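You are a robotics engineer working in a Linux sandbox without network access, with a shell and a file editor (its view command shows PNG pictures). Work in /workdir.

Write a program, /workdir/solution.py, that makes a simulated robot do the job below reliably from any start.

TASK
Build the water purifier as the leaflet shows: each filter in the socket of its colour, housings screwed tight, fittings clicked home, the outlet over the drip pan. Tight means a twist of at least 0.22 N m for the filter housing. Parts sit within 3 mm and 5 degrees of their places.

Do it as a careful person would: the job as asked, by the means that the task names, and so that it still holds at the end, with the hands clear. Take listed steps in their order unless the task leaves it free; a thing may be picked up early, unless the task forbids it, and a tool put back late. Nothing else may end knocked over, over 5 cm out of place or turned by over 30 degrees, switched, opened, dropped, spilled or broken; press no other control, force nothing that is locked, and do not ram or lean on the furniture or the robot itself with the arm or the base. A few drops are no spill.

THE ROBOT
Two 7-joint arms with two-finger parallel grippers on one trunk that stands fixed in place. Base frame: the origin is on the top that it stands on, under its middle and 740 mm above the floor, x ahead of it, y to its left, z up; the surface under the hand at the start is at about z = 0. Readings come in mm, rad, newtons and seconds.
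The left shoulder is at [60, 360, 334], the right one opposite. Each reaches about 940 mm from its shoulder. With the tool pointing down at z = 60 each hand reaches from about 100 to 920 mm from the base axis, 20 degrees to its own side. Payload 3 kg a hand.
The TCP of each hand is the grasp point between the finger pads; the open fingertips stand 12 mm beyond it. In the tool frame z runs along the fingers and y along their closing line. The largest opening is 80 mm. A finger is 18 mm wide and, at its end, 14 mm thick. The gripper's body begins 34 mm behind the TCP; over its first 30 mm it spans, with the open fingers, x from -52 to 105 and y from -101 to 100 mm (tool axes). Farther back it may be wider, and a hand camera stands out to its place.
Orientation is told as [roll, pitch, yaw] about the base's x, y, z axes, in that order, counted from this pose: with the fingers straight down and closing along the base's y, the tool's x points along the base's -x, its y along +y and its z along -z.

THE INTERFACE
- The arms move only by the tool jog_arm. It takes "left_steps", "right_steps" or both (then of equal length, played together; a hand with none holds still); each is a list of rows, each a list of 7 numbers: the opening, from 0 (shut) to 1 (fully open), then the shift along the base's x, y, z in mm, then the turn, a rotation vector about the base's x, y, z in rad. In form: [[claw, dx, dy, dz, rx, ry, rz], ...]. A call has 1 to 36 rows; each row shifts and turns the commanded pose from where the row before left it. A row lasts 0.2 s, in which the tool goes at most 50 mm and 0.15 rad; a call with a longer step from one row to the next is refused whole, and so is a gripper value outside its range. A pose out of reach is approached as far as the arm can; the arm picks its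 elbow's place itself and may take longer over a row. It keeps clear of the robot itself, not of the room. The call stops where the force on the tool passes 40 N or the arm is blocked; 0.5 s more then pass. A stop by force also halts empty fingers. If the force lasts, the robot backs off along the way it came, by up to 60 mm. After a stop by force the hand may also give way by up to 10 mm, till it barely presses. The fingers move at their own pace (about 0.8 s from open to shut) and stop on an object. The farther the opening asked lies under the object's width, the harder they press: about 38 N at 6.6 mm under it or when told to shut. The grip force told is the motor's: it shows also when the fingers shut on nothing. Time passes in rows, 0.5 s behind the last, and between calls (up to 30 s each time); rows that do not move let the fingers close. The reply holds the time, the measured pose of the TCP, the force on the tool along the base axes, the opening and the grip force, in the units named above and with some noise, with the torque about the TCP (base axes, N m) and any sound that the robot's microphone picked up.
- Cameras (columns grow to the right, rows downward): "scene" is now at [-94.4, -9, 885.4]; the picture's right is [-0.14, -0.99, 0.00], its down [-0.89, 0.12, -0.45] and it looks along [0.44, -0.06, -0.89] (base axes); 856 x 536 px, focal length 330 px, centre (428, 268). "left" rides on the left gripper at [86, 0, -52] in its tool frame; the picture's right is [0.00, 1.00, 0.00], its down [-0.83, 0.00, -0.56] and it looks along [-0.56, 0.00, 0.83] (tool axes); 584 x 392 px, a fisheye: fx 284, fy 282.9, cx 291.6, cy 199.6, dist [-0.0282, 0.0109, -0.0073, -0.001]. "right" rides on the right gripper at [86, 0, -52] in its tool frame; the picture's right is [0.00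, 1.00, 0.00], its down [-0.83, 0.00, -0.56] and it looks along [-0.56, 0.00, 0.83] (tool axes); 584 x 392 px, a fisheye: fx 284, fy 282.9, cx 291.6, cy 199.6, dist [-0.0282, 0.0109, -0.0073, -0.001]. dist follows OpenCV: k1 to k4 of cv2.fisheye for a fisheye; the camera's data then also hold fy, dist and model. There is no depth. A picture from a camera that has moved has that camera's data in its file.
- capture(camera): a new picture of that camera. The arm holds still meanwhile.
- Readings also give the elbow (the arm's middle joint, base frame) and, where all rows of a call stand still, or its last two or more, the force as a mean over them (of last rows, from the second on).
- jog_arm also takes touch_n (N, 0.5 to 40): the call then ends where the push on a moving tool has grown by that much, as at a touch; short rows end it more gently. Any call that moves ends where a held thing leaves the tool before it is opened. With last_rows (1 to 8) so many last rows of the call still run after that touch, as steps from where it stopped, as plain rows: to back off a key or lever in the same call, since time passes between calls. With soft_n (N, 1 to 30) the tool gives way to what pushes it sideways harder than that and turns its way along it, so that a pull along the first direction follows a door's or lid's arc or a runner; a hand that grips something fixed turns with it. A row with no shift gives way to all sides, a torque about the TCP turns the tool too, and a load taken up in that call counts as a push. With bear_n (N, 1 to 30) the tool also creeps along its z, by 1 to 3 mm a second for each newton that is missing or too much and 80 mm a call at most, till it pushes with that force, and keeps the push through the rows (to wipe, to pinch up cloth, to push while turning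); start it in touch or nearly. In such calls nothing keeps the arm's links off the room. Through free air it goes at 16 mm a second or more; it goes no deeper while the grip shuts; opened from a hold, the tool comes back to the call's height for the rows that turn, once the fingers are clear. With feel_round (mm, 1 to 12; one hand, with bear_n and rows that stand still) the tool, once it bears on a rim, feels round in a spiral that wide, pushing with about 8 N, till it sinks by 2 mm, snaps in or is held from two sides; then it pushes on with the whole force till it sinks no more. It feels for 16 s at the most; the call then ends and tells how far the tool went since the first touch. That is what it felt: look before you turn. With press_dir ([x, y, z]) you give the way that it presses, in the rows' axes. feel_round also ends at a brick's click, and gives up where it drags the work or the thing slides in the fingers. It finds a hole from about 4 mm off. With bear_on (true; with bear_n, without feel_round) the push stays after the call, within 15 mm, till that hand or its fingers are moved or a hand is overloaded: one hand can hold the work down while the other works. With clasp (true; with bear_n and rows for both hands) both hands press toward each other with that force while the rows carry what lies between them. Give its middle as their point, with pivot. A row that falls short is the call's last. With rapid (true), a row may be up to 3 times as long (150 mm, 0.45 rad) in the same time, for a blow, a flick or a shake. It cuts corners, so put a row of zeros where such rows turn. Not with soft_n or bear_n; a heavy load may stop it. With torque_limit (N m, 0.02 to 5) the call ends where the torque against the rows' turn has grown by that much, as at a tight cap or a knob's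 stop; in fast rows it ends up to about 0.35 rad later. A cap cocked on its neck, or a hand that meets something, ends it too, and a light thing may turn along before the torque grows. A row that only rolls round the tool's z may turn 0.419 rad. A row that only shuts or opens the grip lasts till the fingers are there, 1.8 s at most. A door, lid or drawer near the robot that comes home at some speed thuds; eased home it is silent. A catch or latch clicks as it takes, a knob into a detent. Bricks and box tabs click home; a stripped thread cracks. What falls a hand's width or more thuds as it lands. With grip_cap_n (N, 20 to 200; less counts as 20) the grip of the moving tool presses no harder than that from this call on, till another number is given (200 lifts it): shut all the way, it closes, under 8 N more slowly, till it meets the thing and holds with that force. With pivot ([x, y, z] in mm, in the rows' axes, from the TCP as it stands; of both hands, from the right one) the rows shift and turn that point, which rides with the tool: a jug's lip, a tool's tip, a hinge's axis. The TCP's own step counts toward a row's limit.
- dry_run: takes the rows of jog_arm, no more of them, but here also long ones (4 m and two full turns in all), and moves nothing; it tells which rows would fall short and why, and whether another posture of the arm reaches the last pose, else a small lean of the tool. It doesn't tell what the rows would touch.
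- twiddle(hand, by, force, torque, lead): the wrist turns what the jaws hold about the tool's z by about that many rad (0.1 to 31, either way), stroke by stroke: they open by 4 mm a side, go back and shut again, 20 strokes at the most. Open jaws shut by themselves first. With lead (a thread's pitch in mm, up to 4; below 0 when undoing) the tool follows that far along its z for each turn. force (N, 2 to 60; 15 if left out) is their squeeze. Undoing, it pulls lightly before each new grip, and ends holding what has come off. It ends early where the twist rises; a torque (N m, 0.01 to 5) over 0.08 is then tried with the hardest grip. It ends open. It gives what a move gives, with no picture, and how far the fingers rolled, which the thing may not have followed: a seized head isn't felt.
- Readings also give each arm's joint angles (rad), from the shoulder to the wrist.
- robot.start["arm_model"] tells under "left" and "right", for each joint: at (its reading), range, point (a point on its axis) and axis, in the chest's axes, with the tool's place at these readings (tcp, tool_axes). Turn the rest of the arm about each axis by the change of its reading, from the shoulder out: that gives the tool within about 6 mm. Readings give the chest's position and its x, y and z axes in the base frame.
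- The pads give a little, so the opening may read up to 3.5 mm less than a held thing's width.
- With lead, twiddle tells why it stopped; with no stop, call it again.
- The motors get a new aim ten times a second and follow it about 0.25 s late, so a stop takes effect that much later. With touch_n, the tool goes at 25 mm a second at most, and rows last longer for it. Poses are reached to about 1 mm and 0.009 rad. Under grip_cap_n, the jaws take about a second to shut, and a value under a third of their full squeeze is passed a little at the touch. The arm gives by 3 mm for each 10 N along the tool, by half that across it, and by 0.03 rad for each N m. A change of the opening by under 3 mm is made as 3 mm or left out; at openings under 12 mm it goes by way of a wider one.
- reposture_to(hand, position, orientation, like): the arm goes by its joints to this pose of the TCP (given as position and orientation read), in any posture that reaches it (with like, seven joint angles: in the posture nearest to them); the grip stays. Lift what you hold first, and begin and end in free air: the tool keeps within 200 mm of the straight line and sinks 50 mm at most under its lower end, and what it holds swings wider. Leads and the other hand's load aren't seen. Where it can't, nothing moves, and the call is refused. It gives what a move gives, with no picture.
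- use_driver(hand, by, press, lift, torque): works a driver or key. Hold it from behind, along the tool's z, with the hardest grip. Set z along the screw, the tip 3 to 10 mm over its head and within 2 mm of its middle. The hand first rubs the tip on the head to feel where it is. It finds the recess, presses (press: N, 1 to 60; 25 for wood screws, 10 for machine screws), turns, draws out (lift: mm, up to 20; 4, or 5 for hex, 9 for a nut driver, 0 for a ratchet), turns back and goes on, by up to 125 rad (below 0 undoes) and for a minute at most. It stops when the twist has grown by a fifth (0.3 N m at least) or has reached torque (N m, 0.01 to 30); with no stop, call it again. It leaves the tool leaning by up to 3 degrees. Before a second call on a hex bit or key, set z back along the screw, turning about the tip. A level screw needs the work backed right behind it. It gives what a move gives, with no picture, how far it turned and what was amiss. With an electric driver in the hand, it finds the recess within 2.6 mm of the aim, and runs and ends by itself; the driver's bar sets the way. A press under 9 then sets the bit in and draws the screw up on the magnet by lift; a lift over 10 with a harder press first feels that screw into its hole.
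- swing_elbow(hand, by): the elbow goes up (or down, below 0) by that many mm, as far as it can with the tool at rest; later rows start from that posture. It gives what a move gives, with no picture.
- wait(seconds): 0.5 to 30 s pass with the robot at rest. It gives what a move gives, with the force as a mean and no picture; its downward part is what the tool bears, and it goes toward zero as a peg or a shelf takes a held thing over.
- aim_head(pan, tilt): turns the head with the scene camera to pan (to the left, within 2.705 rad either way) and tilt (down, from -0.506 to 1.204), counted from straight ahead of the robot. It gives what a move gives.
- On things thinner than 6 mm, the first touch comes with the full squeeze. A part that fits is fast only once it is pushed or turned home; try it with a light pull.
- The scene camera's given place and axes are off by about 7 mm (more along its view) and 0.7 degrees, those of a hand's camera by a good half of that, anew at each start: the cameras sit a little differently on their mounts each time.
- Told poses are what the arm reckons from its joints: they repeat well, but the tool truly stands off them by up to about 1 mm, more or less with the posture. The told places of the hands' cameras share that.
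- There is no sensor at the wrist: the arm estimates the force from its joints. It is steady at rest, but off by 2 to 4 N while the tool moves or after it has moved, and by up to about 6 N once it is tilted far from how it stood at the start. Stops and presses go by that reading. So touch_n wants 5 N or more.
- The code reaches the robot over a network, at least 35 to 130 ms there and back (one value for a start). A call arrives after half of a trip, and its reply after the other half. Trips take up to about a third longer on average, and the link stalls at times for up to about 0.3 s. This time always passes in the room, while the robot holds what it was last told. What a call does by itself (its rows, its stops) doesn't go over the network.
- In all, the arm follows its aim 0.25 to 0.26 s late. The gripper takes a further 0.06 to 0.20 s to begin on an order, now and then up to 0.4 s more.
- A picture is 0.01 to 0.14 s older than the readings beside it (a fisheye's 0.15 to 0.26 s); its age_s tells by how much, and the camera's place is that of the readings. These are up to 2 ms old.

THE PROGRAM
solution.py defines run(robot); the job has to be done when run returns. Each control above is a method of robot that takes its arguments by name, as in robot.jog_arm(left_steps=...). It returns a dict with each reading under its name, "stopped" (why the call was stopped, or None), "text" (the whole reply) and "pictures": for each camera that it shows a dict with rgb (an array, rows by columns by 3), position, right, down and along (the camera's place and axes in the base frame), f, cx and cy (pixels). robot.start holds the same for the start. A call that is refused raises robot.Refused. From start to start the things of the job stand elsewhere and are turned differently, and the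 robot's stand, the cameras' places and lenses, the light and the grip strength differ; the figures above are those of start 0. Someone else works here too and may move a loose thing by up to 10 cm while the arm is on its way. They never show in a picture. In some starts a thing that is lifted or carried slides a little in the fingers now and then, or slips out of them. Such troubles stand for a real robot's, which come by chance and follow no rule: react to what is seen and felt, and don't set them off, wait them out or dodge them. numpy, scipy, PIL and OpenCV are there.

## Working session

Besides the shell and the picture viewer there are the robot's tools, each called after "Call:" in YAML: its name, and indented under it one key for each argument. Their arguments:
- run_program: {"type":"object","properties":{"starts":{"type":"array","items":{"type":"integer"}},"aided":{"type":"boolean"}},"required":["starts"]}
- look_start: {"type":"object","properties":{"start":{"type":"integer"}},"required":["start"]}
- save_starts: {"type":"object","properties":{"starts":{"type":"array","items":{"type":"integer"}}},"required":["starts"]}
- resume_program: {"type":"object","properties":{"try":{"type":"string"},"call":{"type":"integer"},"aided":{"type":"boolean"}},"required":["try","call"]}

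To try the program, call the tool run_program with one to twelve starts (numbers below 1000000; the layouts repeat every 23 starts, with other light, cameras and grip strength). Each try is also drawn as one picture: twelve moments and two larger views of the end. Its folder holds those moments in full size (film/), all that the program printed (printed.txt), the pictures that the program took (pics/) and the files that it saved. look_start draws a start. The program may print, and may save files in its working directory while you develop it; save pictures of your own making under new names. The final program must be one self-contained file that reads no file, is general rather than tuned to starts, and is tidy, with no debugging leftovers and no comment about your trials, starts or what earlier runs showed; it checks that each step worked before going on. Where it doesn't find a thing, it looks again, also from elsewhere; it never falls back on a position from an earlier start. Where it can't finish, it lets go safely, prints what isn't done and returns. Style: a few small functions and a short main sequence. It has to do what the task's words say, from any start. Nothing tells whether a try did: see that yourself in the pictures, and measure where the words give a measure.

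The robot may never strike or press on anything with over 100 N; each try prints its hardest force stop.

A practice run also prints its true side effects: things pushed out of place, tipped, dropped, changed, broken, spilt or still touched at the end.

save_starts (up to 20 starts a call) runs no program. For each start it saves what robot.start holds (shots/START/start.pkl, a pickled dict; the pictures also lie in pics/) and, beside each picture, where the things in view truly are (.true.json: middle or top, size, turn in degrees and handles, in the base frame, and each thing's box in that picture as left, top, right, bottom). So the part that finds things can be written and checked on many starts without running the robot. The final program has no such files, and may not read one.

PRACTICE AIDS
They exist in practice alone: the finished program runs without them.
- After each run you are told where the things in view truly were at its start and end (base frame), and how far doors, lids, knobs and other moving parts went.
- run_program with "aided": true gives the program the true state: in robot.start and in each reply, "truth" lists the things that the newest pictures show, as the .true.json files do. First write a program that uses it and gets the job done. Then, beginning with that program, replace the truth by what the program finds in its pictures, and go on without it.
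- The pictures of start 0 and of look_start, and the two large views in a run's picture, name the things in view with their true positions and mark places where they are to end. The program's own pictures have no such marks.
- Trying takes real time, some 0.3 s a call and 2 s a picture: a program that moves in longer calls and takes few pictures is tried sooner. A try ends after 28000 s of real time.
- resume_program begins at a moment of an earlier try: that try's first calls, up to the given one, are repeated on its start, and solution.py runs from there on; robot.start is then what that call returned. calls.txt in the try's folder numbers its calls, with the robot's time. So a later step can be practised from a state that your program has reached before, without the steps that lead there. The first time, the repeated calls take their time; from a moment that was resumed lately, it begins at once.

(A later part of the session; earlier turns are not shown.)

```bash
cd /workdir; cat src/60_fit.py src/65_find.py
```

```text
# ---------------------------------------------------------------- fitting shapes to pictures

FLAT = (20, 20, .15, .001, .001, .3)


class Sight:
    """The edges of a thing that a picture should show, with nothing before them."""

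    def __init__(self, view, thing, others=()):
        self.view, self.thing = view, thing
        edges = np.vstack([np.c_[solid.edges, np.full(len(solid.edges), solid.colour)] for solid in thing.shape])
        T = inv(view.pose) @ thing.pose
        ray = unit(inv(T)[:3, 3] - edges[:, :3])
        first, second = ((edges[:, k:k + 3] * ray).sum(1) > 0 for k in (6, 9))
        keep = np.flatnonzero((first != second) | (first & second & (edges[:, 12] > 0)))
        whole = len(keep)
        keep = keep[sample(view.open, view.pixels(apply(T, edges[None, keep, :3])), cv2.INTER_NEAREST)[0] > 0]
        framed = len(keep) / whole
        keep = keep[::len(keep) // 900 + 1]
        path = edges[keep, None, :3] + ray[keep, None] * np.geomspace(.8, 110, 28)[:, None]
        clear = distance(thing.shape, np.eye(4), path).min(1, initial=1) > -.25
        bare = clear.sum()
        if len(others) and len(keep):
            path = apply(thing.pose, edges[keep, None, :3] + ray[keep, None] * np.geomspace(3, 330, 30)[:, None])
            before = norm(path - view.pose[:3, 3], axis=-1)
            room = Clutter(others, reach=0).room(np.concatenate([path, 0 * path[..., :1]], -1))
            clear &= ((room > 0) | (before > np.minimum.accumulate(before, 1))).all(1)
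        self.edges, self.outline = edges[keep[clear]], (first != second)[keep[clear]]
        self.inside, self.clear = view.cover([thing], 1), framed * clear.sum() / max(bare, 1)
        self.support = self.seen = self.agreement = 0.

    def measure(self, width):
        """For each edge sample: how far off, in pixels, the picture has it, how surely, and how a shift moves it."""
        T, pixels = inv(self.view.pose) @ self.thing.pose, self.view.pixels
        p = apply(T, self.edges[:, :3])
        uv = pixels(p)
        slope = np.stack([pixels(p + .1 * axis) - uv for axis in np.eye(3)], -1) * 10
        along, outward = (np.einsum('nij,nj->ni', slope, v @ T[:3, :3].T)
                          for v in (self.edges[:, 3:6], self.edges[:, 6:9] + self.edges[:, 9:12]))
        across = unit(along)[:, ::-1] * (1, -1)
        across *= np.where((across * outward).sum(1) < 0, -1, 1)[:, None]
        steps = np.arange(-2 * np.ceil(2.5 * width) - 7, 2 * np.ceil(2.5 * width) + 8) / 2
        lines = uv[:, None] + steps[:, None] * across[:, None]
        rgb = sum(sample(self.view.rgb, lines + k * unit(along)[:, None], cv2.INTER_CUBIC) for k in (-1, 0, 1)) / 3
        chrome = self.edges[:, 13] == CHROME
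        own = likeness(rgb)[np.arange(len(p)), :, np.where(chrome, STEEL, self.edges[:, 13]).astype(int)]
        inner, outer, steps = own[:, :-8], own[:, 8:], steps[4:-4]
        contrast = norm(rgb[:, 5:-3] - rgb[:, 3:-5], axis=-1)
        gate = np.where(self.outline[:, None], .05 + .3 * inner + ramp(inner - outer, 0, .5), .05 + .3 * np.maximum(inner, outer))
        peaks = np.zeros_like(contrast)
        peaks[:, 1:-1] = (contrast[:, 1:-1] >= contrast[:, :-2]) & (contrast[:, 1:-1] > contrast[:, 2:])
        strength = peaks * gate * contrast / (contrast + 12)
        i, k = np.arange(len(p)), (strength * np.exp(-.5 * (steps / width) ** 2)).argmax(1).clip(1, len(steps) - 2)
        a, b, c = (contrast[i, k + j] for j in (-1, 0, 1))
        offsets = steps[k] + np.clip(.25 * (c - a) / np.maximum(2 * b - a - c, 1e-3), -.25, .25)
        length = np.minimum(1, norm(along, axis=1)) * (1 - .7 * chrome)
        middle = len(steps) // 2
        rim = length * self.outline * (sample(self.inside, (uv + 3 * across)[None], cv2.INTER_NEAREST)[0] == 0)
        self.seen = rim.sum()
        sharp = (np.abs(offsets) < 1) * ramp(b, 4, 12) * inner[:, middle]
        self.support = rim @ np.maximum(ramp((inner - outer)[:, middle], 0, .5), .7 * sharp) / (self.seen + 1e-9)
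        self.agreement = (length * (np.abs(offsets) < 1) * ramp(b, 2, 8)).sum() / length.sum()
        return offsets, strength[i, k] * length, p, np.einsum('ni,nij->nj', across, slope)


def fit(sights, unknowns, widths):
    """Moves the unknowns till the edges lie on those in the pictures, searching ever more narrowly.

    An unknown is a thing, a camera or a view, with its six spreads and the frame they count in (for a thing)."""
    sights = [sight for sight in sights if len(sight.edges) > 8]
    prior = np.concatenate([spreads for _, spreads, _ in unknowns]) ** -2.
    total = np.zeros(len(prior))
    for width in widths if sights else ():
        rows = []
        for sight in sights:
            offsets, weights, p, pull = sight.measure(width)
            J = np.zeros((len(p), len(unknowns), 6))
            for k, (unknown, _, F) in enumerate(unknowns):
                if unknown is sight.thing:
                    T = inv(F) @ sight.view.pose
                    J[:, k] = np.c_[pull @ T[:3, :3].T, np.cross(apply(T, p), pull @ T[:3, :3].T)]
                elif unknown in (sight.view, sight.view.camera):
                    J[:, k] = -np.c_[pull, np.cross(p, pull)]
            rows.append(np.c_[offsets, weights, J.reshape(len(p), -1)])
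        rows, step = np.vstack(rows), np.zeros(len(prior))
        offsets, J = rows[:, 0], rows[:, 2:]
        for scale in (2, 1.2, .8, .6, .5, .5):
            weighted = J.T * rows[:, 1] / (1 + ((offsets - J @ step) / (scale * width)) ** 2) ** 2 / width ** 2
            step = np.linalg.solve(weighted @ J + np.diag(prior), weighted @ offsets - prior * total)
        total += step
        for (unknown, _, F), move in zip(unknowns, step.reshape(-1, 6)):
            if F is None:
                unknown.move(nudge(move))
            else:
                unknown.pose = F @ nudge(move) @ inv(F) @ unknown.pose


def settle(thing, views, others, spreads=FLAT, widths=(5, 4, 3, 2, 1.5, 1, 1), about=None):
    """Fits a thing's pose to the pictures; tells what share of its outline they bear out."""
    others, before = [other for other in others if other is not thing], thing.pose
    for stage in (widths[:-3], widths[-3:]):
        sights = [Sight(view, thing, others) for view in views]
        fit(sights, [(thing, spreads, frame(thing.middle) if about is None else about)], stage)
    if thing.kind and thing.kind.alike is ALL_ROUND:
        thing.pose = thing.pose @ turn(2, -rotvec(inv(before) @ thing.pose)[2])
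    thing.seen, thing.sights = sum(sight.seen for sight in sights), sights
    return sum(sight.seen * (.75 * sight.support + .25 * sight.agreement) for sight in sights) / (thing.seen + 5)


# ---------------------------------------------------------------- finding things

class Chart:
    """What colours the pictures agree on, in layers over a part of the table."""

    def __init__(self, views, known, low, high, heights=(4, 11, 18, 25.5, 44, 68, 94), cell=4.):
        self.heights, self.cell = np.array(heights, float), cell
        grid = np.meshgrid(self.heights, *(np.arange(a - 25 * cell, b + 25 * cell, cell) for a, b in zip(low, high)), indexing='ij')
        self.points = np.stack(grid[1:] + grid[:1], -1).astype(np.float32)
        points = self.points.reshape(-1, self.points.shape[2], 3)
        votes, total = np.zeros(points.shape[:2] + (8,), np.float32), np.zeros(points.shape[:2], np.float32)
        free = np.zeros_like(total)
        for view in views:
            p = apply(inv(view.pose).astype(np.float32), points)
            uv, colours = view.pixels(p), view.colours()
            usable = sample(view.open & ~view.cover(known), uv, cv2.INTER_NEAREST)
            seen = np.dstack([sample(np.ascontiguousarray(half), uv) for half in (colours[..., :4], colours[..., 4:])])
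            weight = usable * (400 / norm(p, axis=-1).clip(300)) ** 4
            votes += seen * weight[..., None]
            total += weight
            free = np.maximum(free, usable * seen[..., WOOD])
        votes /= total[..., None] + .02
        votes[..., WOOD] = np.where(total < .02, .5, (votes[..., WOOD] + free) / 2)
        self.votes = votes.reshape(self.points.shape[:3] + (8,))
        inner = ((self.points[0, ..., :2] > low) & (self.points[0, ..., :2] < high)).all(-1)
        bare = np.minimum(self.votes[0, ..., WOOD], 1.1 - self.votes[-1, ..., WHITE])
        self.cells = np.flatnonzero(inner & (cv2.erode(bare, np.ones((round(60 / cell),) * 2)) < .6))

    def probes(self, shape, pose, reach):
        """Points within a shape and round it, with the colours that they should have and their weights."""
        span = np.arange(-reach, reach, self.cell / 2)
        points = np.stack(np.meshgrid(span, span, np.r_[1.5, self.heights], indexing='ij'), -1)
        gaps = np.array([solid.distance(apply(inv(pose), points)) for solid in shape])
        gap, colour = gaps.min(0), np.array([solid.colour for solid in shape])[gaps.argmin(0)]
        around = (gap.min(2, keepdims=True) > self.cell) & (gap < 2.5 * self.cell) & (points[..., 2] > 2)
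        groups = [(gap < .5) & (colour == c) & (points[..., 2] > 2) for c in np.unique(colour) if c != CHROME]
        groups = [(points[g], colour[g]) for g in groups if g.any()] + [(points[around], colour[around] * WOOD)]
        picks = [np.random.default_rng(0).permutation(len(c))[:70] for _, c in groups]
        shares = np.array([len(c) for _, c in groups[:-1]]) ** .3
        weights = np.concatenate([np.full(len(k), w / len(k)) for k, w in zip(picks, [*shares / shares.sum(), 1])])
        return *(np.concatenate([group[i][k] for group, k in zip(groups, picks)]) for i in (0, 1)), weights

    def matches(self, shape, pose, reach, yaws, count):
        """The poses on the table that fit a shape best, with their scores; pose has it resting about the origin."""
        points, colours, weights = self.probes(shape, pose, reach)
        _, rows, columns, _ = self.votes.shape
        layers = np.abs(points[:, 2:] - self.heights).argmin(1) * rows * columns
        scores = []
        for yaw in yaws:
            steps = np.round(points @ rot(2, yaw)[:2].T / self.cell).astype(int) @ (columns, 1)
            offsets = (layers + steps) * 8 + colours
            scores.append(sum(w * self.votes.take(8 * self.cells + k, mode='clip') for w, k in zip(weights, offsets)) - 1)
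        scores, places, found = np.array(scores), self.points[0].reshape(-1, 3)[self.cells] * (1, 1, 0), []
        while len(found) < count and scores.size and scores.max() > .1:
            i, k = np.unravel_index(scores.argmax(), scores.shape)
            found.append((scores[i, k], frame(places[k], rot(2, yaws[i])) @ pose))
            scores[np.ix_(np.cos(yaws - yaws[i]) > .5, norm(places - places[k], axis=1) < 25)] = 0
        return found


def upright(pose):
    return pose[2, 2] > .9


def centred(kind, rest):
    return shift(*-apply(rest, kind.middle[None])[0, :2]) @ rest


def candidates(chart, kind, rest, count):
    pose, turns = centred(kind, rest), len(kind.alike) if upright(rest) else 1
    reach = norm(apply(pose, kind.balls[:, :3])[:, :2], axis=1).max()
    return chart.matches(kind.shape, pose, reach + 12, np.arange(0, 2 * np.pi / turns, 7 / reach if turns < 3 else 7), count)


def overlaps(thing, others):
    balls = carry(thing.pose, thing.kind.balls) * (1, 1, 1, 0)
    return any(distance(other.shape, other.pose, balls[:, :3]).min() < -2 or other.kind and norm(other.middle - thing.middle) < 24
               for other in others if norm(other.middle - thing.middle) < 350)


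def nearest_views(views, point, count):
    """The views that show a point best: from close by, well within the picture and not behind the robot."""
    def flaw(view):
        spots = point + 25 * np.r_[np.eye(3)[:2], -np.eye(3)[:2], np.zeros((1, 3))]
        shown = sample(view.open, view.project(spots)[None], cv2.INTER_NEAREST).mean()
        return norm(view.pose[:3, 3] - point) / (shown + .01)
    return sorted(views, key=flaw)[:count]


def recognise(views, known, lost, low, high):
    """Gives the lost parts the poses at which the pictures show such parts, where they do."""
    chart, known = Chart(views, known, low, high), list(known)
    for kind in PLAINEST_FIRST:
        wanted, offers = [part for part in lost if part.kind is kind], []
        for rest in kind.rests if wanted else ():
            matches = [(score, Thing(kind.shape, pose, 0, kind)) for score, pose in candidates(chart, kind, rest, 16)]
            for score, guess in [match for match in matches if not overlaps(match[1], known)][:2 * len(wanted) + 2]:
                if sum(merit > score + .9 for merit, _, _ in offers) < len(wanted):
                    support = settle(guess, nearest_views(views, guess.middle, 3), known, widths=(3, 2, 2, 1.5, 1, 1))
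                    offers.append((score + support, support, guess))
        for merit, support, guess in sorted(offers, key=lambda offer: -offer[0]):
            taken = wanted and support > .5 and not overlaps(guess, known)
            OFFERS.append((guess, merit - support, support, bool(taken)))
            if taken:
                known.append(wanted.pop())
                known[-1].pose = guess.pose


# ---------------------------------------------------------------- finding parts that lie anyhow

PLATE = [box(WHITE, (-185, -95, TOP - 1), (185, 95, TOP), step=8)]
FREELY = (6, 6, 6, .15, .15, .15)


def novelty(cell, view):
    """For each pixel, how much more it looks like each colour than like the bare table or base; and where that is told."""
    colours = view.colours()
    light = np.log(cv2.blur(cv2.morphologyEx(view.rgb[..., 1], cv2.MORPH_CLOSE, np.ones((3, 3))), (3, 3)) + 6)
    top = Thing([box(WOOD, (*10 - TABLE / 2, -1), (*TABLE / 2 - 10, 0), step=40)], frame(cell.middle), 0)
    free = view.open & ~view.cover([*cell.things(cell.base), Thing(BASE[2:], cell.base.pose, 0)])
    plate = free & view.cover([Thing(PLATE, cell.base.pose, 0)], 1) > 0
    table = free & view.cover([top], 1) & ~view.cover([cell.base]) > 0
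    bare = colours[..., WOOD].copy()
    if plate.sum() > 300:
        y, x = np.array(np.nonzero(plate)) / 300
        terms, weights = np.c_[x ** 0, x, y, x * x, x * y, y * y], np.ones(len(x))
        for _ in range(8):
            rest = light[plate] - terms @ np.linalg.lstsq(terms * weights[:, None], light[plate] * weights, rcond=None)[0]
            weights = 1 / (1 + (rest / .05) ** 2)
        bare[plate] = ramp(np.abs(rest), .16, .04) * ramp(colours[plate][:, WHITE], 0, .6)
    colours[..., CHROME] = 1
    gain = colours - bare[..., None]
    return np.where(gain > 0, gain, 1.5 * gain).astype(np.float32), (plate | table).astype(np.float32)


class Space:
    """A grid of points, each with the colours that the pictures show there unaccounted for, and its gap to known things."""

    def __init__(self, cell, views, low, high, step):
        self.low, self.step = np.array([*low, -step]), step
        grid = np.stack(np.meshgrid(*(np.arange(a, b, step) for a, b in zip(self.low, (*high, 190))), indexing='ij'), -1)
        votes, total = np.zeros(grid.shape[:3] + (8,), np.float32), np.full(grid.shape[:3], .6, np.float32)
        for view in views:
            gain, told = novelty(cell, view)
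            halves = gain[..., :4].copy(), gain[..., 4:].copy()
            for k, points in enumerate(grid):
                p = apply(inv(view.pose), points)
                uv = view.pixels(p)
                weight = sample(told, uv) * (350 / norm(p, axis=-1).clip(350)) ** 3
                votes[k] += np.dstack([sample(half, uv) for half in halves]) * weight[..., None]
                total[k] += weight
        votes /= total[..., None]
        bearers = cell.things(cell.leaflet, *cell.fixtures) + cell.bounds[:1]
        clutter = Clutter([Thing(thing.shape, thing.pose, 3) for thing in bearers])
        self.gap = 3 * np.concatenate([clutter.room(np.dstack([points, 0 * points[..., 0]])).ravel() for points in grid])
        self.size, self.points, self.votes = grid.shape[:3], grid.reshape(-1, 3), votes.reshape(-1, 8)
        self.votes[self.gap < -2] = -1.5

    def index(self, points):
        return np.ravel_multi_index(np.moveaxis(np.round((points - self.low) / self.step).astype(int), -1, 0), self.size, 'clip')

    def scorer(self, kind):
        """A measure of how well poses of a part, about its middle, fill what is unaccounted for and rest on something;
        and the points within the part that it goes by, with their colours."""
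        cloud = np.random.default_rng(0).uniform(kind.points.min(0) - 10, kind.points.max(0) + 10, (30000, 3))
        gaps = np.array([solid.distance(cloud) for solid in kind.shape])
        gap, colours = gaps.min(0), np.array([solid.colour for solid in kind.shape])[gaps.argmin(0)]
        own = np.unique(colours)
        within = np.concatenate([np.flatnonzero((gap < 0) & (gap > -3) & (colours == c))[:80 // len(own)] for c in own])
        probes, n = np.r_[within, np.flatnonzero((gap > 5) & (gap < 9))[:50]], len(within)
        cloud, colours = cloud[probes] - kind.middle, colours[probes]

        def score(poses):
            k = self.index(apply(poses, cloud))
            votes = self.votes[k, colours]
            return votes[:, :n].mean(1) - .5 * votes[:, n:].clip(0).mean(1) - .03 * (self.gap[k[:, :n]].min(1) - 4).clip(0)
        return score, cloud[:n], colours[:n]

    def matches(self, kind, count, likely):
        """The best poses for a part at different places and attitudes, with their scores, climbed to from many guesses;
        and those of some likely poses that fit, with a bonus."""
        random, (score, cloud, colours) = np.random.default_rng(), self.scorer(kind)
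        anchors, poses = random.integers(len(cloud), size=30000), frame(R=Rotation.random(30000).as_matrix())
        for colour in np.unique(colours):
            chance, k = self.votes[:, colour].clip(1e-3).astype(float) ** 3, colours[anchors] == colour
            poses[k, :3, 3] = random.choice(self.points, k.sum(), p=chance / chance.sum())
        poses[:, :3, 3] -= np.einsum('nij,nj->ni', poses[:, :3, :3], cloud[anchors])
        scores, ups = np.concatenate([*map(score, np.split(poses, 15))]), attitudes(kind)

        def ranks():
            niche = np.c_[poses[:, :2, 3] // 90, (poses[:, 2, :3] @ ups.reshape(-1, 3).T).argmax(1) % ups.shape[1]] @ (9000, 90, 1)
            order = np.lexsort((-scores, niche))
            return (np.arange(len(order)) - np.searchsorted(niche[order], niche[order]))[np.argsort(order)]

        for kept, spread in zip(np.geomspace(2500, 600, 90).astype(int), np.geomspace(7, 1.2, 90)):
            best = np.argsort(.008 * ranks() - scores)[:kept]
            poses, scores = poses[best], scores[best]
            moves = random.normal(0, spread, (kept, 6)) * (random.random((kept, 6)) < .6)
            tried = poses @ frame(moves[:, :3], Rotation.from_rotvec(moves[:, 3:] / norm(cloud, axis=1).mean()).as_matrix())
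            better = (new := score(tried)) > scores
            poses[better], scores[better] = tried[better], new[better]
        best = np.argsort(ranks() - scores)[:count]
        found = [(scores[k], poses[k] @ frame(-kind.middle)) for k in best if scores[k] > max(0, scores.max() - .35)]
        return found + [(new + .2, pose) for pose in likely if (new := score(pose[None] @ frame(kind.middle))[0]) > .25]


def attitudes(kind):
    """Directions in a part that may point up, some 45 degrees apart, for each of its turns that look alike."""
    ups = np.zeros((len(kind.alike), 0, 3))
    for up in unit(np.array([v for v in itertools.product((0, -1, 1), repeat=3) if any(v)])):
        if (ups @ up < .95).all():
            ups = np.concatenate([ups, (kind.alike[:, :3, :3] @ up)[:, None]], 1)
    return ups


def as_rested(kind, pose):
    """The pose of rest on the table that is nearest to a pose, and whether the two are all but the same."""
    rests = (kind.rests[:, None] @ kind.alike).reshape(-1, 4, 4)
    rest = rests[np.argmax(rests[:, 2, :3] @ pose[2, :3])]
    R = pose @ inv(rest)
    rest = turn(2, np.arctan2(R[1, 0] - R[0, 1], R[0, 0] + R[1, 1])) @ rest
    way = apply(pose - rest, kind.middle[None])[0]
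    return shift(*way[:2]) @ rest, R[2, 2] > .975 and abs(way[2]) < 5


def astray(part):
    return not as_rested(part.kind, part.pose)[1]


def guesses(cell, views, low, high, step, count):
    """Where and how the pictures show the lost parts: pairs of a merit and a thing, the best first."""
    space, found = Space(cell, views, low, high, step), []
    for kind in {part.kind for part in cell.lost()}:
        fallen = [shift(z=floor - apply(part.last, kind.points)[:, 2].min()) @ part.last
                  for part in cell.lost() if part.kind is kind and part.last is not None for floor in (0, TOP)]
        for score, pose in space.matches(kind, count, fallen):
            guess = Thing(kind.shape, pose, 0, kind)
            shown = nearest_views(views, guess.middle, 4)
            support = settle(guess, shown, cell.things(), FREELY, (6, 4, 3, 2, 1.5, 1, 1))
            if kind is GASKET and guess.pose[2, 2] < 0:
                guess.pose = guess.pose @ shift(z=8) @ turn(0, np.pi)
            if not astray(guess):
                guess.pose = as_rested(kind, guess.pose)[0]
                support = settle(guess, shown, cell.things(), widths=(3, 2, 1.5, 1, 1)) + .05
            guess.info = score, support
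            found.append((.5 * score + support, guess))
    return sorted(found, key=lambda pair: -pair[0])
```

```bash
cd /workdir; cat src/70_survey.py src/75_search.py src/80_choose.py
```

```text
# ---------------------------------------------------------------- looking round

def find_table(view):
    """The middle of the table top, where a rectangle of its size covers the most wood."""
    x, y = np.meshgrid(np.arange(-250, 1000, 5.), np.arange(-1400, 1400, 5.), indexing='ij')
    uv = view.project(np.stack([x, y, 0 * x], -1))
    r, g, b = np.moveaxis(sample(view.rgb, uv), -1, 0)
    votes = sample(view.open, uv, cv2.INTER_NEAREST) * (((r > 1.3 * g) & (g > 1.2 * b)) - .3)
    score = cv2.boxFilter(votes, -1, TABLE[::-1] // 5, borderType=cv2.BORDER_CONSTANT)
    best = score > score.max() - .002
    return np.array([x[best].mean(), y[best].mean(), 0])


def walls(middle):
    """Bounds behind the table and at both its ends."""
    x, y = TABLE / 2
    shape = [box(WHITE, low, high, step=5000) for low, high in (
        ((x + 20, -2000, -700), (x + 300, 2000, 1500)), ((-1500, y + 20, -700), (1500, y + 300, 1500)),
        ((-1500, -y - 400, -700), (1500, -y - 150, 1500)))]
    return Thing(shape, frame(middle), 15)


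def look_from(cell, tools, sides=MIRROR):
    """Takes a hand to the easiest of these poses, the other one out of its way, and takes a picture."""
    choices = []
    for arm in cell.arms:
        if arm.side in sides:
            costs, q = rate(arm.side, arm.clutter(), tools, arm.in_hand(), hover=0)
            costs += .15 * ((q - arm.joints) ** 2).sum(1)
            choices.append((costs.min(), q[costs.argmin()], arm))
    cost, q, arm = min(choices, key=lambda choice: choice[0])
    if np.isfinite(cost):
        with contextlib.suppress(NoWay):
            cell.use(arm, q)
            return cell.look(arm.side)


@contextlib.contextmanager
def unknown_space(cell, shape):
    """Keeps the arms out of a space in which unseen things may stand."""
    cell.bounds.append(thing := Thing(shape, np.eye(4), 10))
    try:
        yield
    finally:
        cell.bounds.remove(thing)


def unknown_table(cell):
    return unknown_space(cell, [box(WOOD, (-100, -1200, 0), (900, 1200, 110), step=5000),
                                box(WOOD, (560, -1200, 0), (900, 1200, 290), step=5000)])


def get_ready(cell):
    """Parks the arms and finds the table."""
    for arm in cell.arms:
        x, y, z = arm.tool[:3, 3]
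        arm.jog(shift(min(0, 560 - x), 0, max(0, 450 - z)) @ arm.tool, step=40)
    with unknown_table(cell):
        for arm in cell.arms:
            arm.travel(PARKED)
    cell.call('aim_head', pan=0, tilt=1.15)
    cell.middle = find_table(cell.look('scene'))
    cell.bounds.append(walls(cell.middle))


def survey(cell, scatter=0):
    """Pictures of the whole table from above; with scatter, from other places each time."""
    views, random = [], np.random.default_rng()
    for k, y in enumerate(np.linspace(-560, 560, 5)):
        for x in (-190, 130)[::(-1) ** k]:
            spot = cell.middle + (x, y, 0) + random.uniform(-scatter, scatter, 3) * (1, 1, 0)
            views.append(look_from(cell, viewpoints(spot, 440, [0, .2, -.2]), ['left' if spot[1] > 0 else 'right']))
    return [view for view in views if view]


def base_matches(cell, views, yaws, count):
    chart = Chart(views, cell.fixtures, cell.middle[:2] - TABLE / 2, cell.middle[:2] + TABLE / 2, (20, 38, 56), 8.)
    return chart.matches(BASE, np.eye(4), 215, yaws, count)


def find_base(cell, views):
    matches = base_matches(cell, views, np.arange(0, 2 * np.pi, .05), 1)
    if not matches or matches[0][0] < .45:
        raise Trouble('the purifier base is not to be seen')
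    cell.move_base(matches[0][1])


def circle_base(cell):
    """Pictures of the base from several sides, with either hand."""
    views = []
    for arm in sorted(cell.arms, key=lambda arm: -norm(arm.joints - PARKED)):
        for k, spins in enumerate(np.array([[8, 7, 6, 5], [2, 3, 1, 4], [22, 21, 23, 20], [16, 17, 18, 19]])):
            tools = viewpoints(cell.base.middle + (0, 0, TOP), (270, 230)[k % 2], (0, .25, .5))
            views.append(look_from(cell, tools.reshape(24, -1, 4, 4)[spins].reshape(-1, 4, 4), [arm.side]))
    return [view for view in views if view]


def calibrate(cell, views):
    """Fits the base's pose and the hand cameras' seats on their mounts to pictures of the base."""
    base = cell.base
    for widths, slack in (((7, 6, 5, 4, 3), .01), ((3, 2, 2, 1.5), .1), ((1.5, 1, 1), .1)):
        unknowns = [(base, (20, 20, .1, .0005, .0005, .1), frame(base.middle))]
        unknowns += [(cell.cameras[side], (4, 4, 6, .008, .008, .008), None) for side in MIRROR]
        unknowns += [(view, np.repeat([slack, slack / 1000], 3), None) for view in views]
        fit(sights := [Sight(view, base, cell.fixtures) for view in views], unknowns, widths)
    log('base', p6(cell.base.pose), [p6(cell.cameras[side].mount) for side in MIRROR], np.round([sight.support for sight in sights], 2))
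    if np.percentile([sight.support for sight in sights], 25) < .4:
        raise Trouble('the pictures do not agree on the place of the base')


def find_leaflet(cell, views):
    chart = Chart(views, cell.things(), cell.middle[:2] + (0, -400), cell.middle[:2] + (380, 400), (6, 20), 10.)
    matches = chart.matches(LEAFLET, np.eye(4), 250, np.arange(-.5, .5, .03) - QUARTER, 6)
    guesses = [Thing(LEAFLET, pose, 6) for _, pose in matches]
    support = [settle(guess, nearest_views(views, guess.middle, 4), cell.things(), widths=(10, 8, 6, 4, 3, 2, 1.5))
               for guess in guesses]
    log('leaflet', np.round(support, 2))
    if max(support, default=0) < .4:
        raise Trouble('the leaflet is not to be seen')
    cell.leaflet.pose = guesses[np.argmax(support)].pose


def filter_seats(cell, views):
    """For each filter, the seat of the socket that has its colour."""
    rims = (cell.base.pose @ np.array(SEATS)[:, None] @ ALL_ROUND @ shift(20.8, 0, RIM - TOP))[..., :3, 3]
    looks = sum((likeness(sample(view.rgb, view.project(rims))) * sample(view.open, view.project(rims))[..., None]).mean(1)
                for view in views)
    colours = [colour for _, colour in SOCKETS.values()]
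    log('sockets', (looks[:, colours] / len(views)).round(2).tolist())
    return [SEATS[k] for k in max(itertools.permutations(range(4)), key=lambda order: looks[order, colours].sum())]


def take_stock(cell, scatter):
    """Finds the base, the leaflet and the parts; returns the seats of the filters."""
    cell.base.pose = cell.leaflet.pose = None
    for camera in cell.cameras.values():
        camera.mount = np.eye(4)
    with unknown_table(cell):
        views = survey(cell, scatter)
        find_base(cell, views)
        close = circle_base(cell)
    calibrate(cell, close + nearest_views(views, cell.base.middle, 6))
    find_leaflet(cell, views + close)
    recognise(views + close, cell.things(), cell.parts, cell.middle[:2] - TABLE / 2 + 20, cell.middle[:2] + TABLE / 2 - 20)
    save(cell, 'survey.pkl')
    return filter_seats(cell, close)


def look_round(cell):
    """Takes stock of the table, again from other places if need be; returns the seats of the filters."""
    get_ready(cell)
    for scatter in (0, 60):
        with contextlib.suppress(Trouble):
            return take_stock(cell, scatter)
    return take_stock(cell, 60)


# ---------------------------------------------------------------- looking again

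WIDE = (8, 6, 4, 3, 2, 1.5, 1)


def look_at(cell, point, distance=300):
    """Pictures of a place from four sides, with the hands kept over whatever may stand on the table."""
    arm = cell.active
    if (low := (carry(arm.tool, arm.in_hand()) @ (0, 0, 1, -1)).min()) < 120:
        arm.jog(shift(z=140 - low) @ arm.tool, step=30)
    with unknown_space(cell, [box(WOOD, (-100, -1200, 0), (900, 1200, 115), step=5000)]):
        views = [look_from(cell, side) for side in viewpoints(point, distance, (-.45, -.65)).reshape(4, -1, 4, 4)]
        if sum(map(bool, views)) < 3:
            views += [look_from(cell, side) for side in viewpoints(point, 380, (.3, 0, -.3)).reshape(3, -1, 4, 4)]
    return [view for view in views if view]


def has_left(cell, part, views):
    """Whether pictures that show a part's place well fail to show the part there. Several close ones also refit its pose."""
    others = cell.things(part) + [arm.load for arm in cell.arms if arm.load]
    shown = [view for view in nearest_views(views, part.middle, 4)
             if norm(ray := view.pose[:3, 3] - part.middle) < min(600, 3 * ray[2]) and Sight(view, part, others).clear > .6]
    if not shown:
        return False
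    guess = Thing(part.shape, part.pose, 0, part.kind)
    support = settle(guess, shown, others, (3, 3, .15, .001, .001, .05), (3, 2, 1.5, 1, 1))
    if support < .5: log('    left?', part.kind.name, part.middle, '%.2f' % support, len(shown), off(cell, part))
    if len(shown) < 3 or astray(part):
        return support < .27
    if support > .6 and norm(shown[2].pose[:3, 3] - part.middle) < 450:
        part.pose = guess.pose
    return support < .42


def recheck(cell, views):
    for part in cell.loose():
        if part.pose is not None and has_left(cell, part, views):
            cell.lose(part)


def adopt(cell, guess):
    part = next(part for part in cell.lost() if part.kind is guess.kind)
    part.pose = guess.pose
    for seat in SEATS if part.kind is GASKET else ():
        if norm((part.middle - apply(cell.base.pose @ seat, GASKET.middle[None])) * (1, 1, .7)) < 4.5:
            part.seat, part.pose = seat, cell.base.pose @ seat
    log('  found', part.kind.name, part.middle.round(), 'tilt %.0f' % np.degrees(np.arccos(part.pose[2, 2].clip(-1, 1))), np.round(guess.info, 2), 'astray' * astray(part), off(cell, part))


def identify(cell, place):
    """Looks closely at a place and takes note of the lost parts that it plainly shows; returns the next best guess."""
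    TAG[:] = ['close', str(COUNT[0])]
    views = look_at(cell, place, 240)
    TAG[:] = []
    recheck(cell, views)
    while cell.lost() and (found := guesses(cell, views, place[:2] - 120, place[:2] + 120, 3, 20)):
        log('    guesses', [(g.kind.name, *np.round(g.info, 2).tolist()) for _, g in found[:4]])
        if found[0][0] < .85:
            return found[:1]
        adopt(cell, found[0][1])
    return []


def refind(cell, part):
    """Looks how a part has come to lie."""
    lead = len(cell.leads)
    cell.lose(part)
    identify(cell, cell.leads[lead])
    if part.pose is None:
        raise Trouble(f'the {part.kind.name} is not where it was left')
    del cell.leads[lead]


def sweep(cell, views, spot, reach):
    """Places where pictures of a wide area may show the lost parts, the likeliest first."""
    recheck(cell, views)
    low, high = cell.middle[:2] - TABLE / 2, cell.middle[:2] + TABLE / 2
    found = guesses(cell, views, np.maximum(low, spot[:2] - reach), np.minimum(high, spot[:2] + reach), 5, 30)
    found.sort(key=lambda pair: .3 * sum(norm(pair[1].middle - place) < 70 for place in cell.searched) - pair[0])
    log('  sweep', reach, [(g.kind.name, g.middle.round().tolist(), round(m, 2)) for m, g in found[:4]], 't%.0f' % cell.reading['time'])
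    return [guess.middle for _, guess in found]


def search(cell, spot):
    """Finds the base and the parts that have left their places: at the leads, then round a spot, then all over the table."""
    views, doubtful, places = refind_base(cell), [], []
    recheck(cell, views)

    def visit(targets, count):
        for place in targets:
            if count and (cell.lost() or not places) and all(norm((place - other)[:2]) > 60 for other in places):
                count -= 1
                places.append(place)
                log('  place', place.round(), 't%.0f' % cell.reading['time'])
                doubtful.extend(identify(cell, place))

    visit(cell.leads, 8)
    if cell.lost():
        views += look_at(cell, spot, 360)
        visit(sweep(cell, views, spot, 330), len(cell.lost()) + 1)
    if cell.lost():
        with unknown_table(cell):
            views += survey(cell, 60)
        visit(sweep(cell, views, spot, 2000), len(cell.lost()) + 2)
    cell.leads, cell.searched = [], cell.searched + places if cell.lost() else []
    for merit, guess in sorted(doubtful, key=lambda pair: -pair[0]):
        if merit > .5 and any(part.kind is guess.kind for part in cell.lost()) and not overlaps(guess, cell.things(cell.base)):
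            adopt(cell, guess)


def sight_base(cell, views, pose):
    """The base as pictures show it near a pose, and what share of its outline they bear out."""
    guess = Thing(BASE, pose, 0)
    others = [Thing(part.shape, pose @ inv(cell.base.pose) @ part.pose, 2) for part in cell.parts if part.seat is not None]
    others += cell.fixtures + [part for part in cell.loose() if part.pose is not None]
    return guess, settle(guess, views, others, (6, 6, .15, .001, .001, .03), WIDE)


def refind_base(cell):
    """Measures the base's pose anew, since it may slide or be moved; returns the pictures."""
    views, before = look_at(cell, cell.base.middle + (0, 0, TOP)), cell.base.pose
    guess, support = sight_base(cell, views, before)
    if support < .5:
        yaws = np.arctan2(before[1, 0], before[0, 0]) + np.arange(-.8, .8, .04)
        poses = [before] + [pose for _, pose in base_matches(cell, views, yaws, 4)]
        guess, support = max((sight_base(cell, views, pose) for pose in poses), key=lambda pair: pair[1])
    log('    refind base %.2f' % support, p6(inv(before) @ guess.pose))
    if support < .4:
        raise Trouble('the purifier base is not to be seen')
    cell.move_base(guess.pose)
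    log('    ', base_off(cell, 0))
    return views


def base_stays(cell, views):
    guess, support = sight_base(cell, views, cell.base.pose)
    corners = np.array([(-150, 0, TOP), (150, 0, TOP)])
    log('    base %.2f' % support, p6(inv(cell.base.pose) @ guess.pose)[[0, 1, 5]], base_off(cell, 0))
    return support > .5 and norm(apply(guess.pose, corners) - apply(cell.base.pose, corners), axis=1).max() < 1.6


# ---------------------------------------------------------------- choosing grasps

DETOUR = 9


class Holds:
    """For each arm and grasp, the cheapest of several poses at which to hold a part, with its cost and posture.

    Askew, the wide open hand comes down at an angle to the part, which the fingers then turn into line."""

    def __init__(self, cell, kind, poses, things, hover=HOVER, play=PLAY, askew=False, spare=False):
        grasps = kind.grasps[:None if spare else kind.usual]
        self.hover, self.openings = hover, np.minimum(80, kind.widths[:len(grasps)] + play)
        poses = poses[:, None] + 0 * grasps
        if askew:
            pivots = frame((poses @ grasps)[..., :3, 3])
            poses = np.concatenate([pivots @ turn(2, angle) @ inv(pivots) @ poses for angle in (-.5, -.3, .3, .5)])
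        tools = (poses @ grasps).reshape(-1, 4, 4)
        hands = np.tile([hand_balls(opening) for opening in self.openings], (len(poses), 1, 1))
        costs, q = zip(*(rate(arm.side, arm.clutter(things), tools, hands, hover) for arm in cell.arms))
        costs = np.reshape(costs + 2 * (1 + tools[:, 2, 2]) + 3 * askew, (2, len(poses), -1))
        best, each = costs.argmin(1), np.arange(len(grasps))
        self.costs, self.poses = costs.min(1), poses[best, each]
        self.q = np.reshape(q, (2, len(poses), -1, 7))[[[0], [1]], best, each]

    def shun(self, failed):
        """Makes the holds that have failed dearer; returns the lowest cost."""
        for side, grasp in failed:
            self.costs[:, grasp:grasp + 1] += 2
            self.costs[side, grasp:grasp + 1] += 1.5
        return self.costs.min()


def pickups(cell, part, extra=(), spare=False):
    """The holds for taking a part up from where it rests; in a tight spot, with more poses, a shorter way and less play."""
    kind, things = part.kind, [*cell.things(part), Thing(part.shape, part.pose, 1), *extra]
    finer = turn(2, np.arange(72) * np.pi / 36) if len(kind.alike) > 2 and not spare else kind.alike
    ways, found = [(kind.alike, things, HOVER), (finer, things, 45, 9)], []
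    if kind is not JUMPER and not upright(part.pose):
        ways.append((kind.alike, things, 45, 80, True))
    for turns, *way in ways:
        found.append(Holds(cell, kind, part.pose @ turns, *way, spare=spare))
        if found[-1].shun(part.failed) < DETOUR:
            break
    if spare and all(np.isinf(holds.costs).all() for holds in found):
        found = [Holds(cell, kind, part.pose @ finer, [Thing(t.shape, t.pose, t.doubt / 4) for t in things], 45, 6, spare=True)]
        found[0].shun(part.failed)
    return min(found, key=lambda holds: holds.costs.min())


def releases(kind, held, width):
    """Tool poses that stand a held part on the table at the origin, with the angle by which each leaves it from rest."""
    ups = (kind.rests[:, None] @ kind.alike @ inv(held))[..., 2, :3].reshape(-1, 3)
    rolls, tilts = np.radians([*itertools.product(range(-30, 31, 10), range(-90, 91, 6))]).T
    rolls, tilts = np.r_[rolls, np.arcsin(ups[:, 1].clip(-1, 1))], np.r_[tilts, np.arctan2(ups[:, 0], -ups[:, 2])]
    tools = turn(0, rolls) @ turn(1, tilts) @ DOWN
    lowest = apply(tools @ held, kind.balls[:, :3])[..., 2].min(1)
    tools = frame(-np.c_[apply(tools @ held, kind.middle[None])[:, 0, :2], lowest]) @ tools
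    clear = (carry(tools, hand_balls(min(80, width + PLAY))) @ (0, 0, 1, -1)).min(1) > 1.8
    return tools, np.where(clear, np.arccos((tools[:, 2, :3] @ ups.T).max(1).clip(-1, 1)), np.inf)


def towers(cell):
    """The housings as they will stand on the base."""
    return [Thing(HOUSING.shape, cell.base.pose @ seat @ shift(z=8), 2) for seat in SEATS]


def free_spots(cell, part, count=4):
    """Places on the table with much room round them."""
    spots = np.array([*itertools.product(range(220, 561, 20), cell.middle[1] + np.arange(-600, 601, 20), [15.])])
    room = np.min([distance(thing.shape, thing.pose, spots) for thing in cell.things(part) + cell.bounds[1:]]
                  + [norm(spots - lead, axis=1) - 100 for lead in cell.leads], 0)
    merit = np.where(room > 45, np.minimum(room, 150) - norm(spots[:, :2] - (380, 0), axis=1) / 12, -np.inf)
    found = []
    while len(found) < count and np.isfinite(merit.max()):
        found.append(spots[merit.argmax()] * (1, 1, 0))
        merit[norm(spots - found[-1], axis=1) < 150] = -np.inf
    return found


def stopovers(cell, part):
    """Where a part can be set down for a new grasp: the holds for setting it down and for taking it up again."""
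    kind, things, found = part.kind, cell.things(part) + towers(cell), []
    for spot, rest in itertools.product(free_spots(cell, part), kind.rests):
        for yaw in ALL_ROUND[:24 // len(kind.alike) if upright(rest) else 24:3]:
            poses = frame(spot) @ yaw @ centred(kind, rest) @ kind.alike
            if Clutter(things).room(carry(poses[0], kind.balls)).min() > 3.9:
                up = down = Holds(cell, kind, poses, things)
                if upright(rest) and len(kind.leans) > 1:
                    down = Holds(cell, kind, (poses[:, None] @ kind.leans).reshape(-1, 4, 4), things)
                down.costs += 0 if upright(rest) else 1
                found.append((down, up))
    return found


def choose(cell, part, start, home):
    """Given the holds for a part at its start and at its home: the hold to take, and the holds at its next goal."""
    goals, ways = [home], home.costs[None]
    if np.isfinite(start.costs).any() and (start.costs + home.costs).min() > DETOUR:
        stops = stopovers(cell, part)
        goals += [down for down, _ in stops]
        for _ in range(2):
            ways = np.array([home.costs] + [down.costs + DETOUR + (up.costs + ways.min(0)).min() for down, up in stops])
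    total = start.costs + ways
    log('  plan', part.kind.name, 'direct %.1f best %.1f' % (total[0].min(), total.min()))
    if np.isinf(total.min()):
        raise Blocked(f'no way to move the {part.kind.name}', part)
    goal, *hold = np.unravel_index(total.argmin(), total.shape)
    return tuple(hold), goals[goal]


def choose_spot(arm):
    """Where a hand best sets its load aside: the load's pose and the arm's posture."""
    cell, part = arm.cell, arm.load
    tools, leans = releases(part.kind, arm.held, part.kind.widths[arm.hold[1]])
    costs = 12 * leans + 2 * tools[:, 2, 2]
    best, things = np.argsort(costs)[:8], cell.things() + towers(cell)
    tools = (frame(free_spots(cell, part))[:, None, None] @ ALL_ROUND[:, None] @ tools[best]).reshape(-1, 4, 4)
    more, q = rate(arm.side, arm.clutter(things), tools, hand_balls(min(80, arm.gap + PLAY)))
    costs = np.resize(costs[best], len(more)) + more + 5 * (4 - Clutter(things).room(carry(tools @ arm.held, part.kind.balls)).min(1))
    if np.isinf(costs.min()):
        raise Trouble(f'no place to set down the {part.kind.name}')
    return tools[costs.argmin()] @ arm.held, q[costs.argmin()]
```

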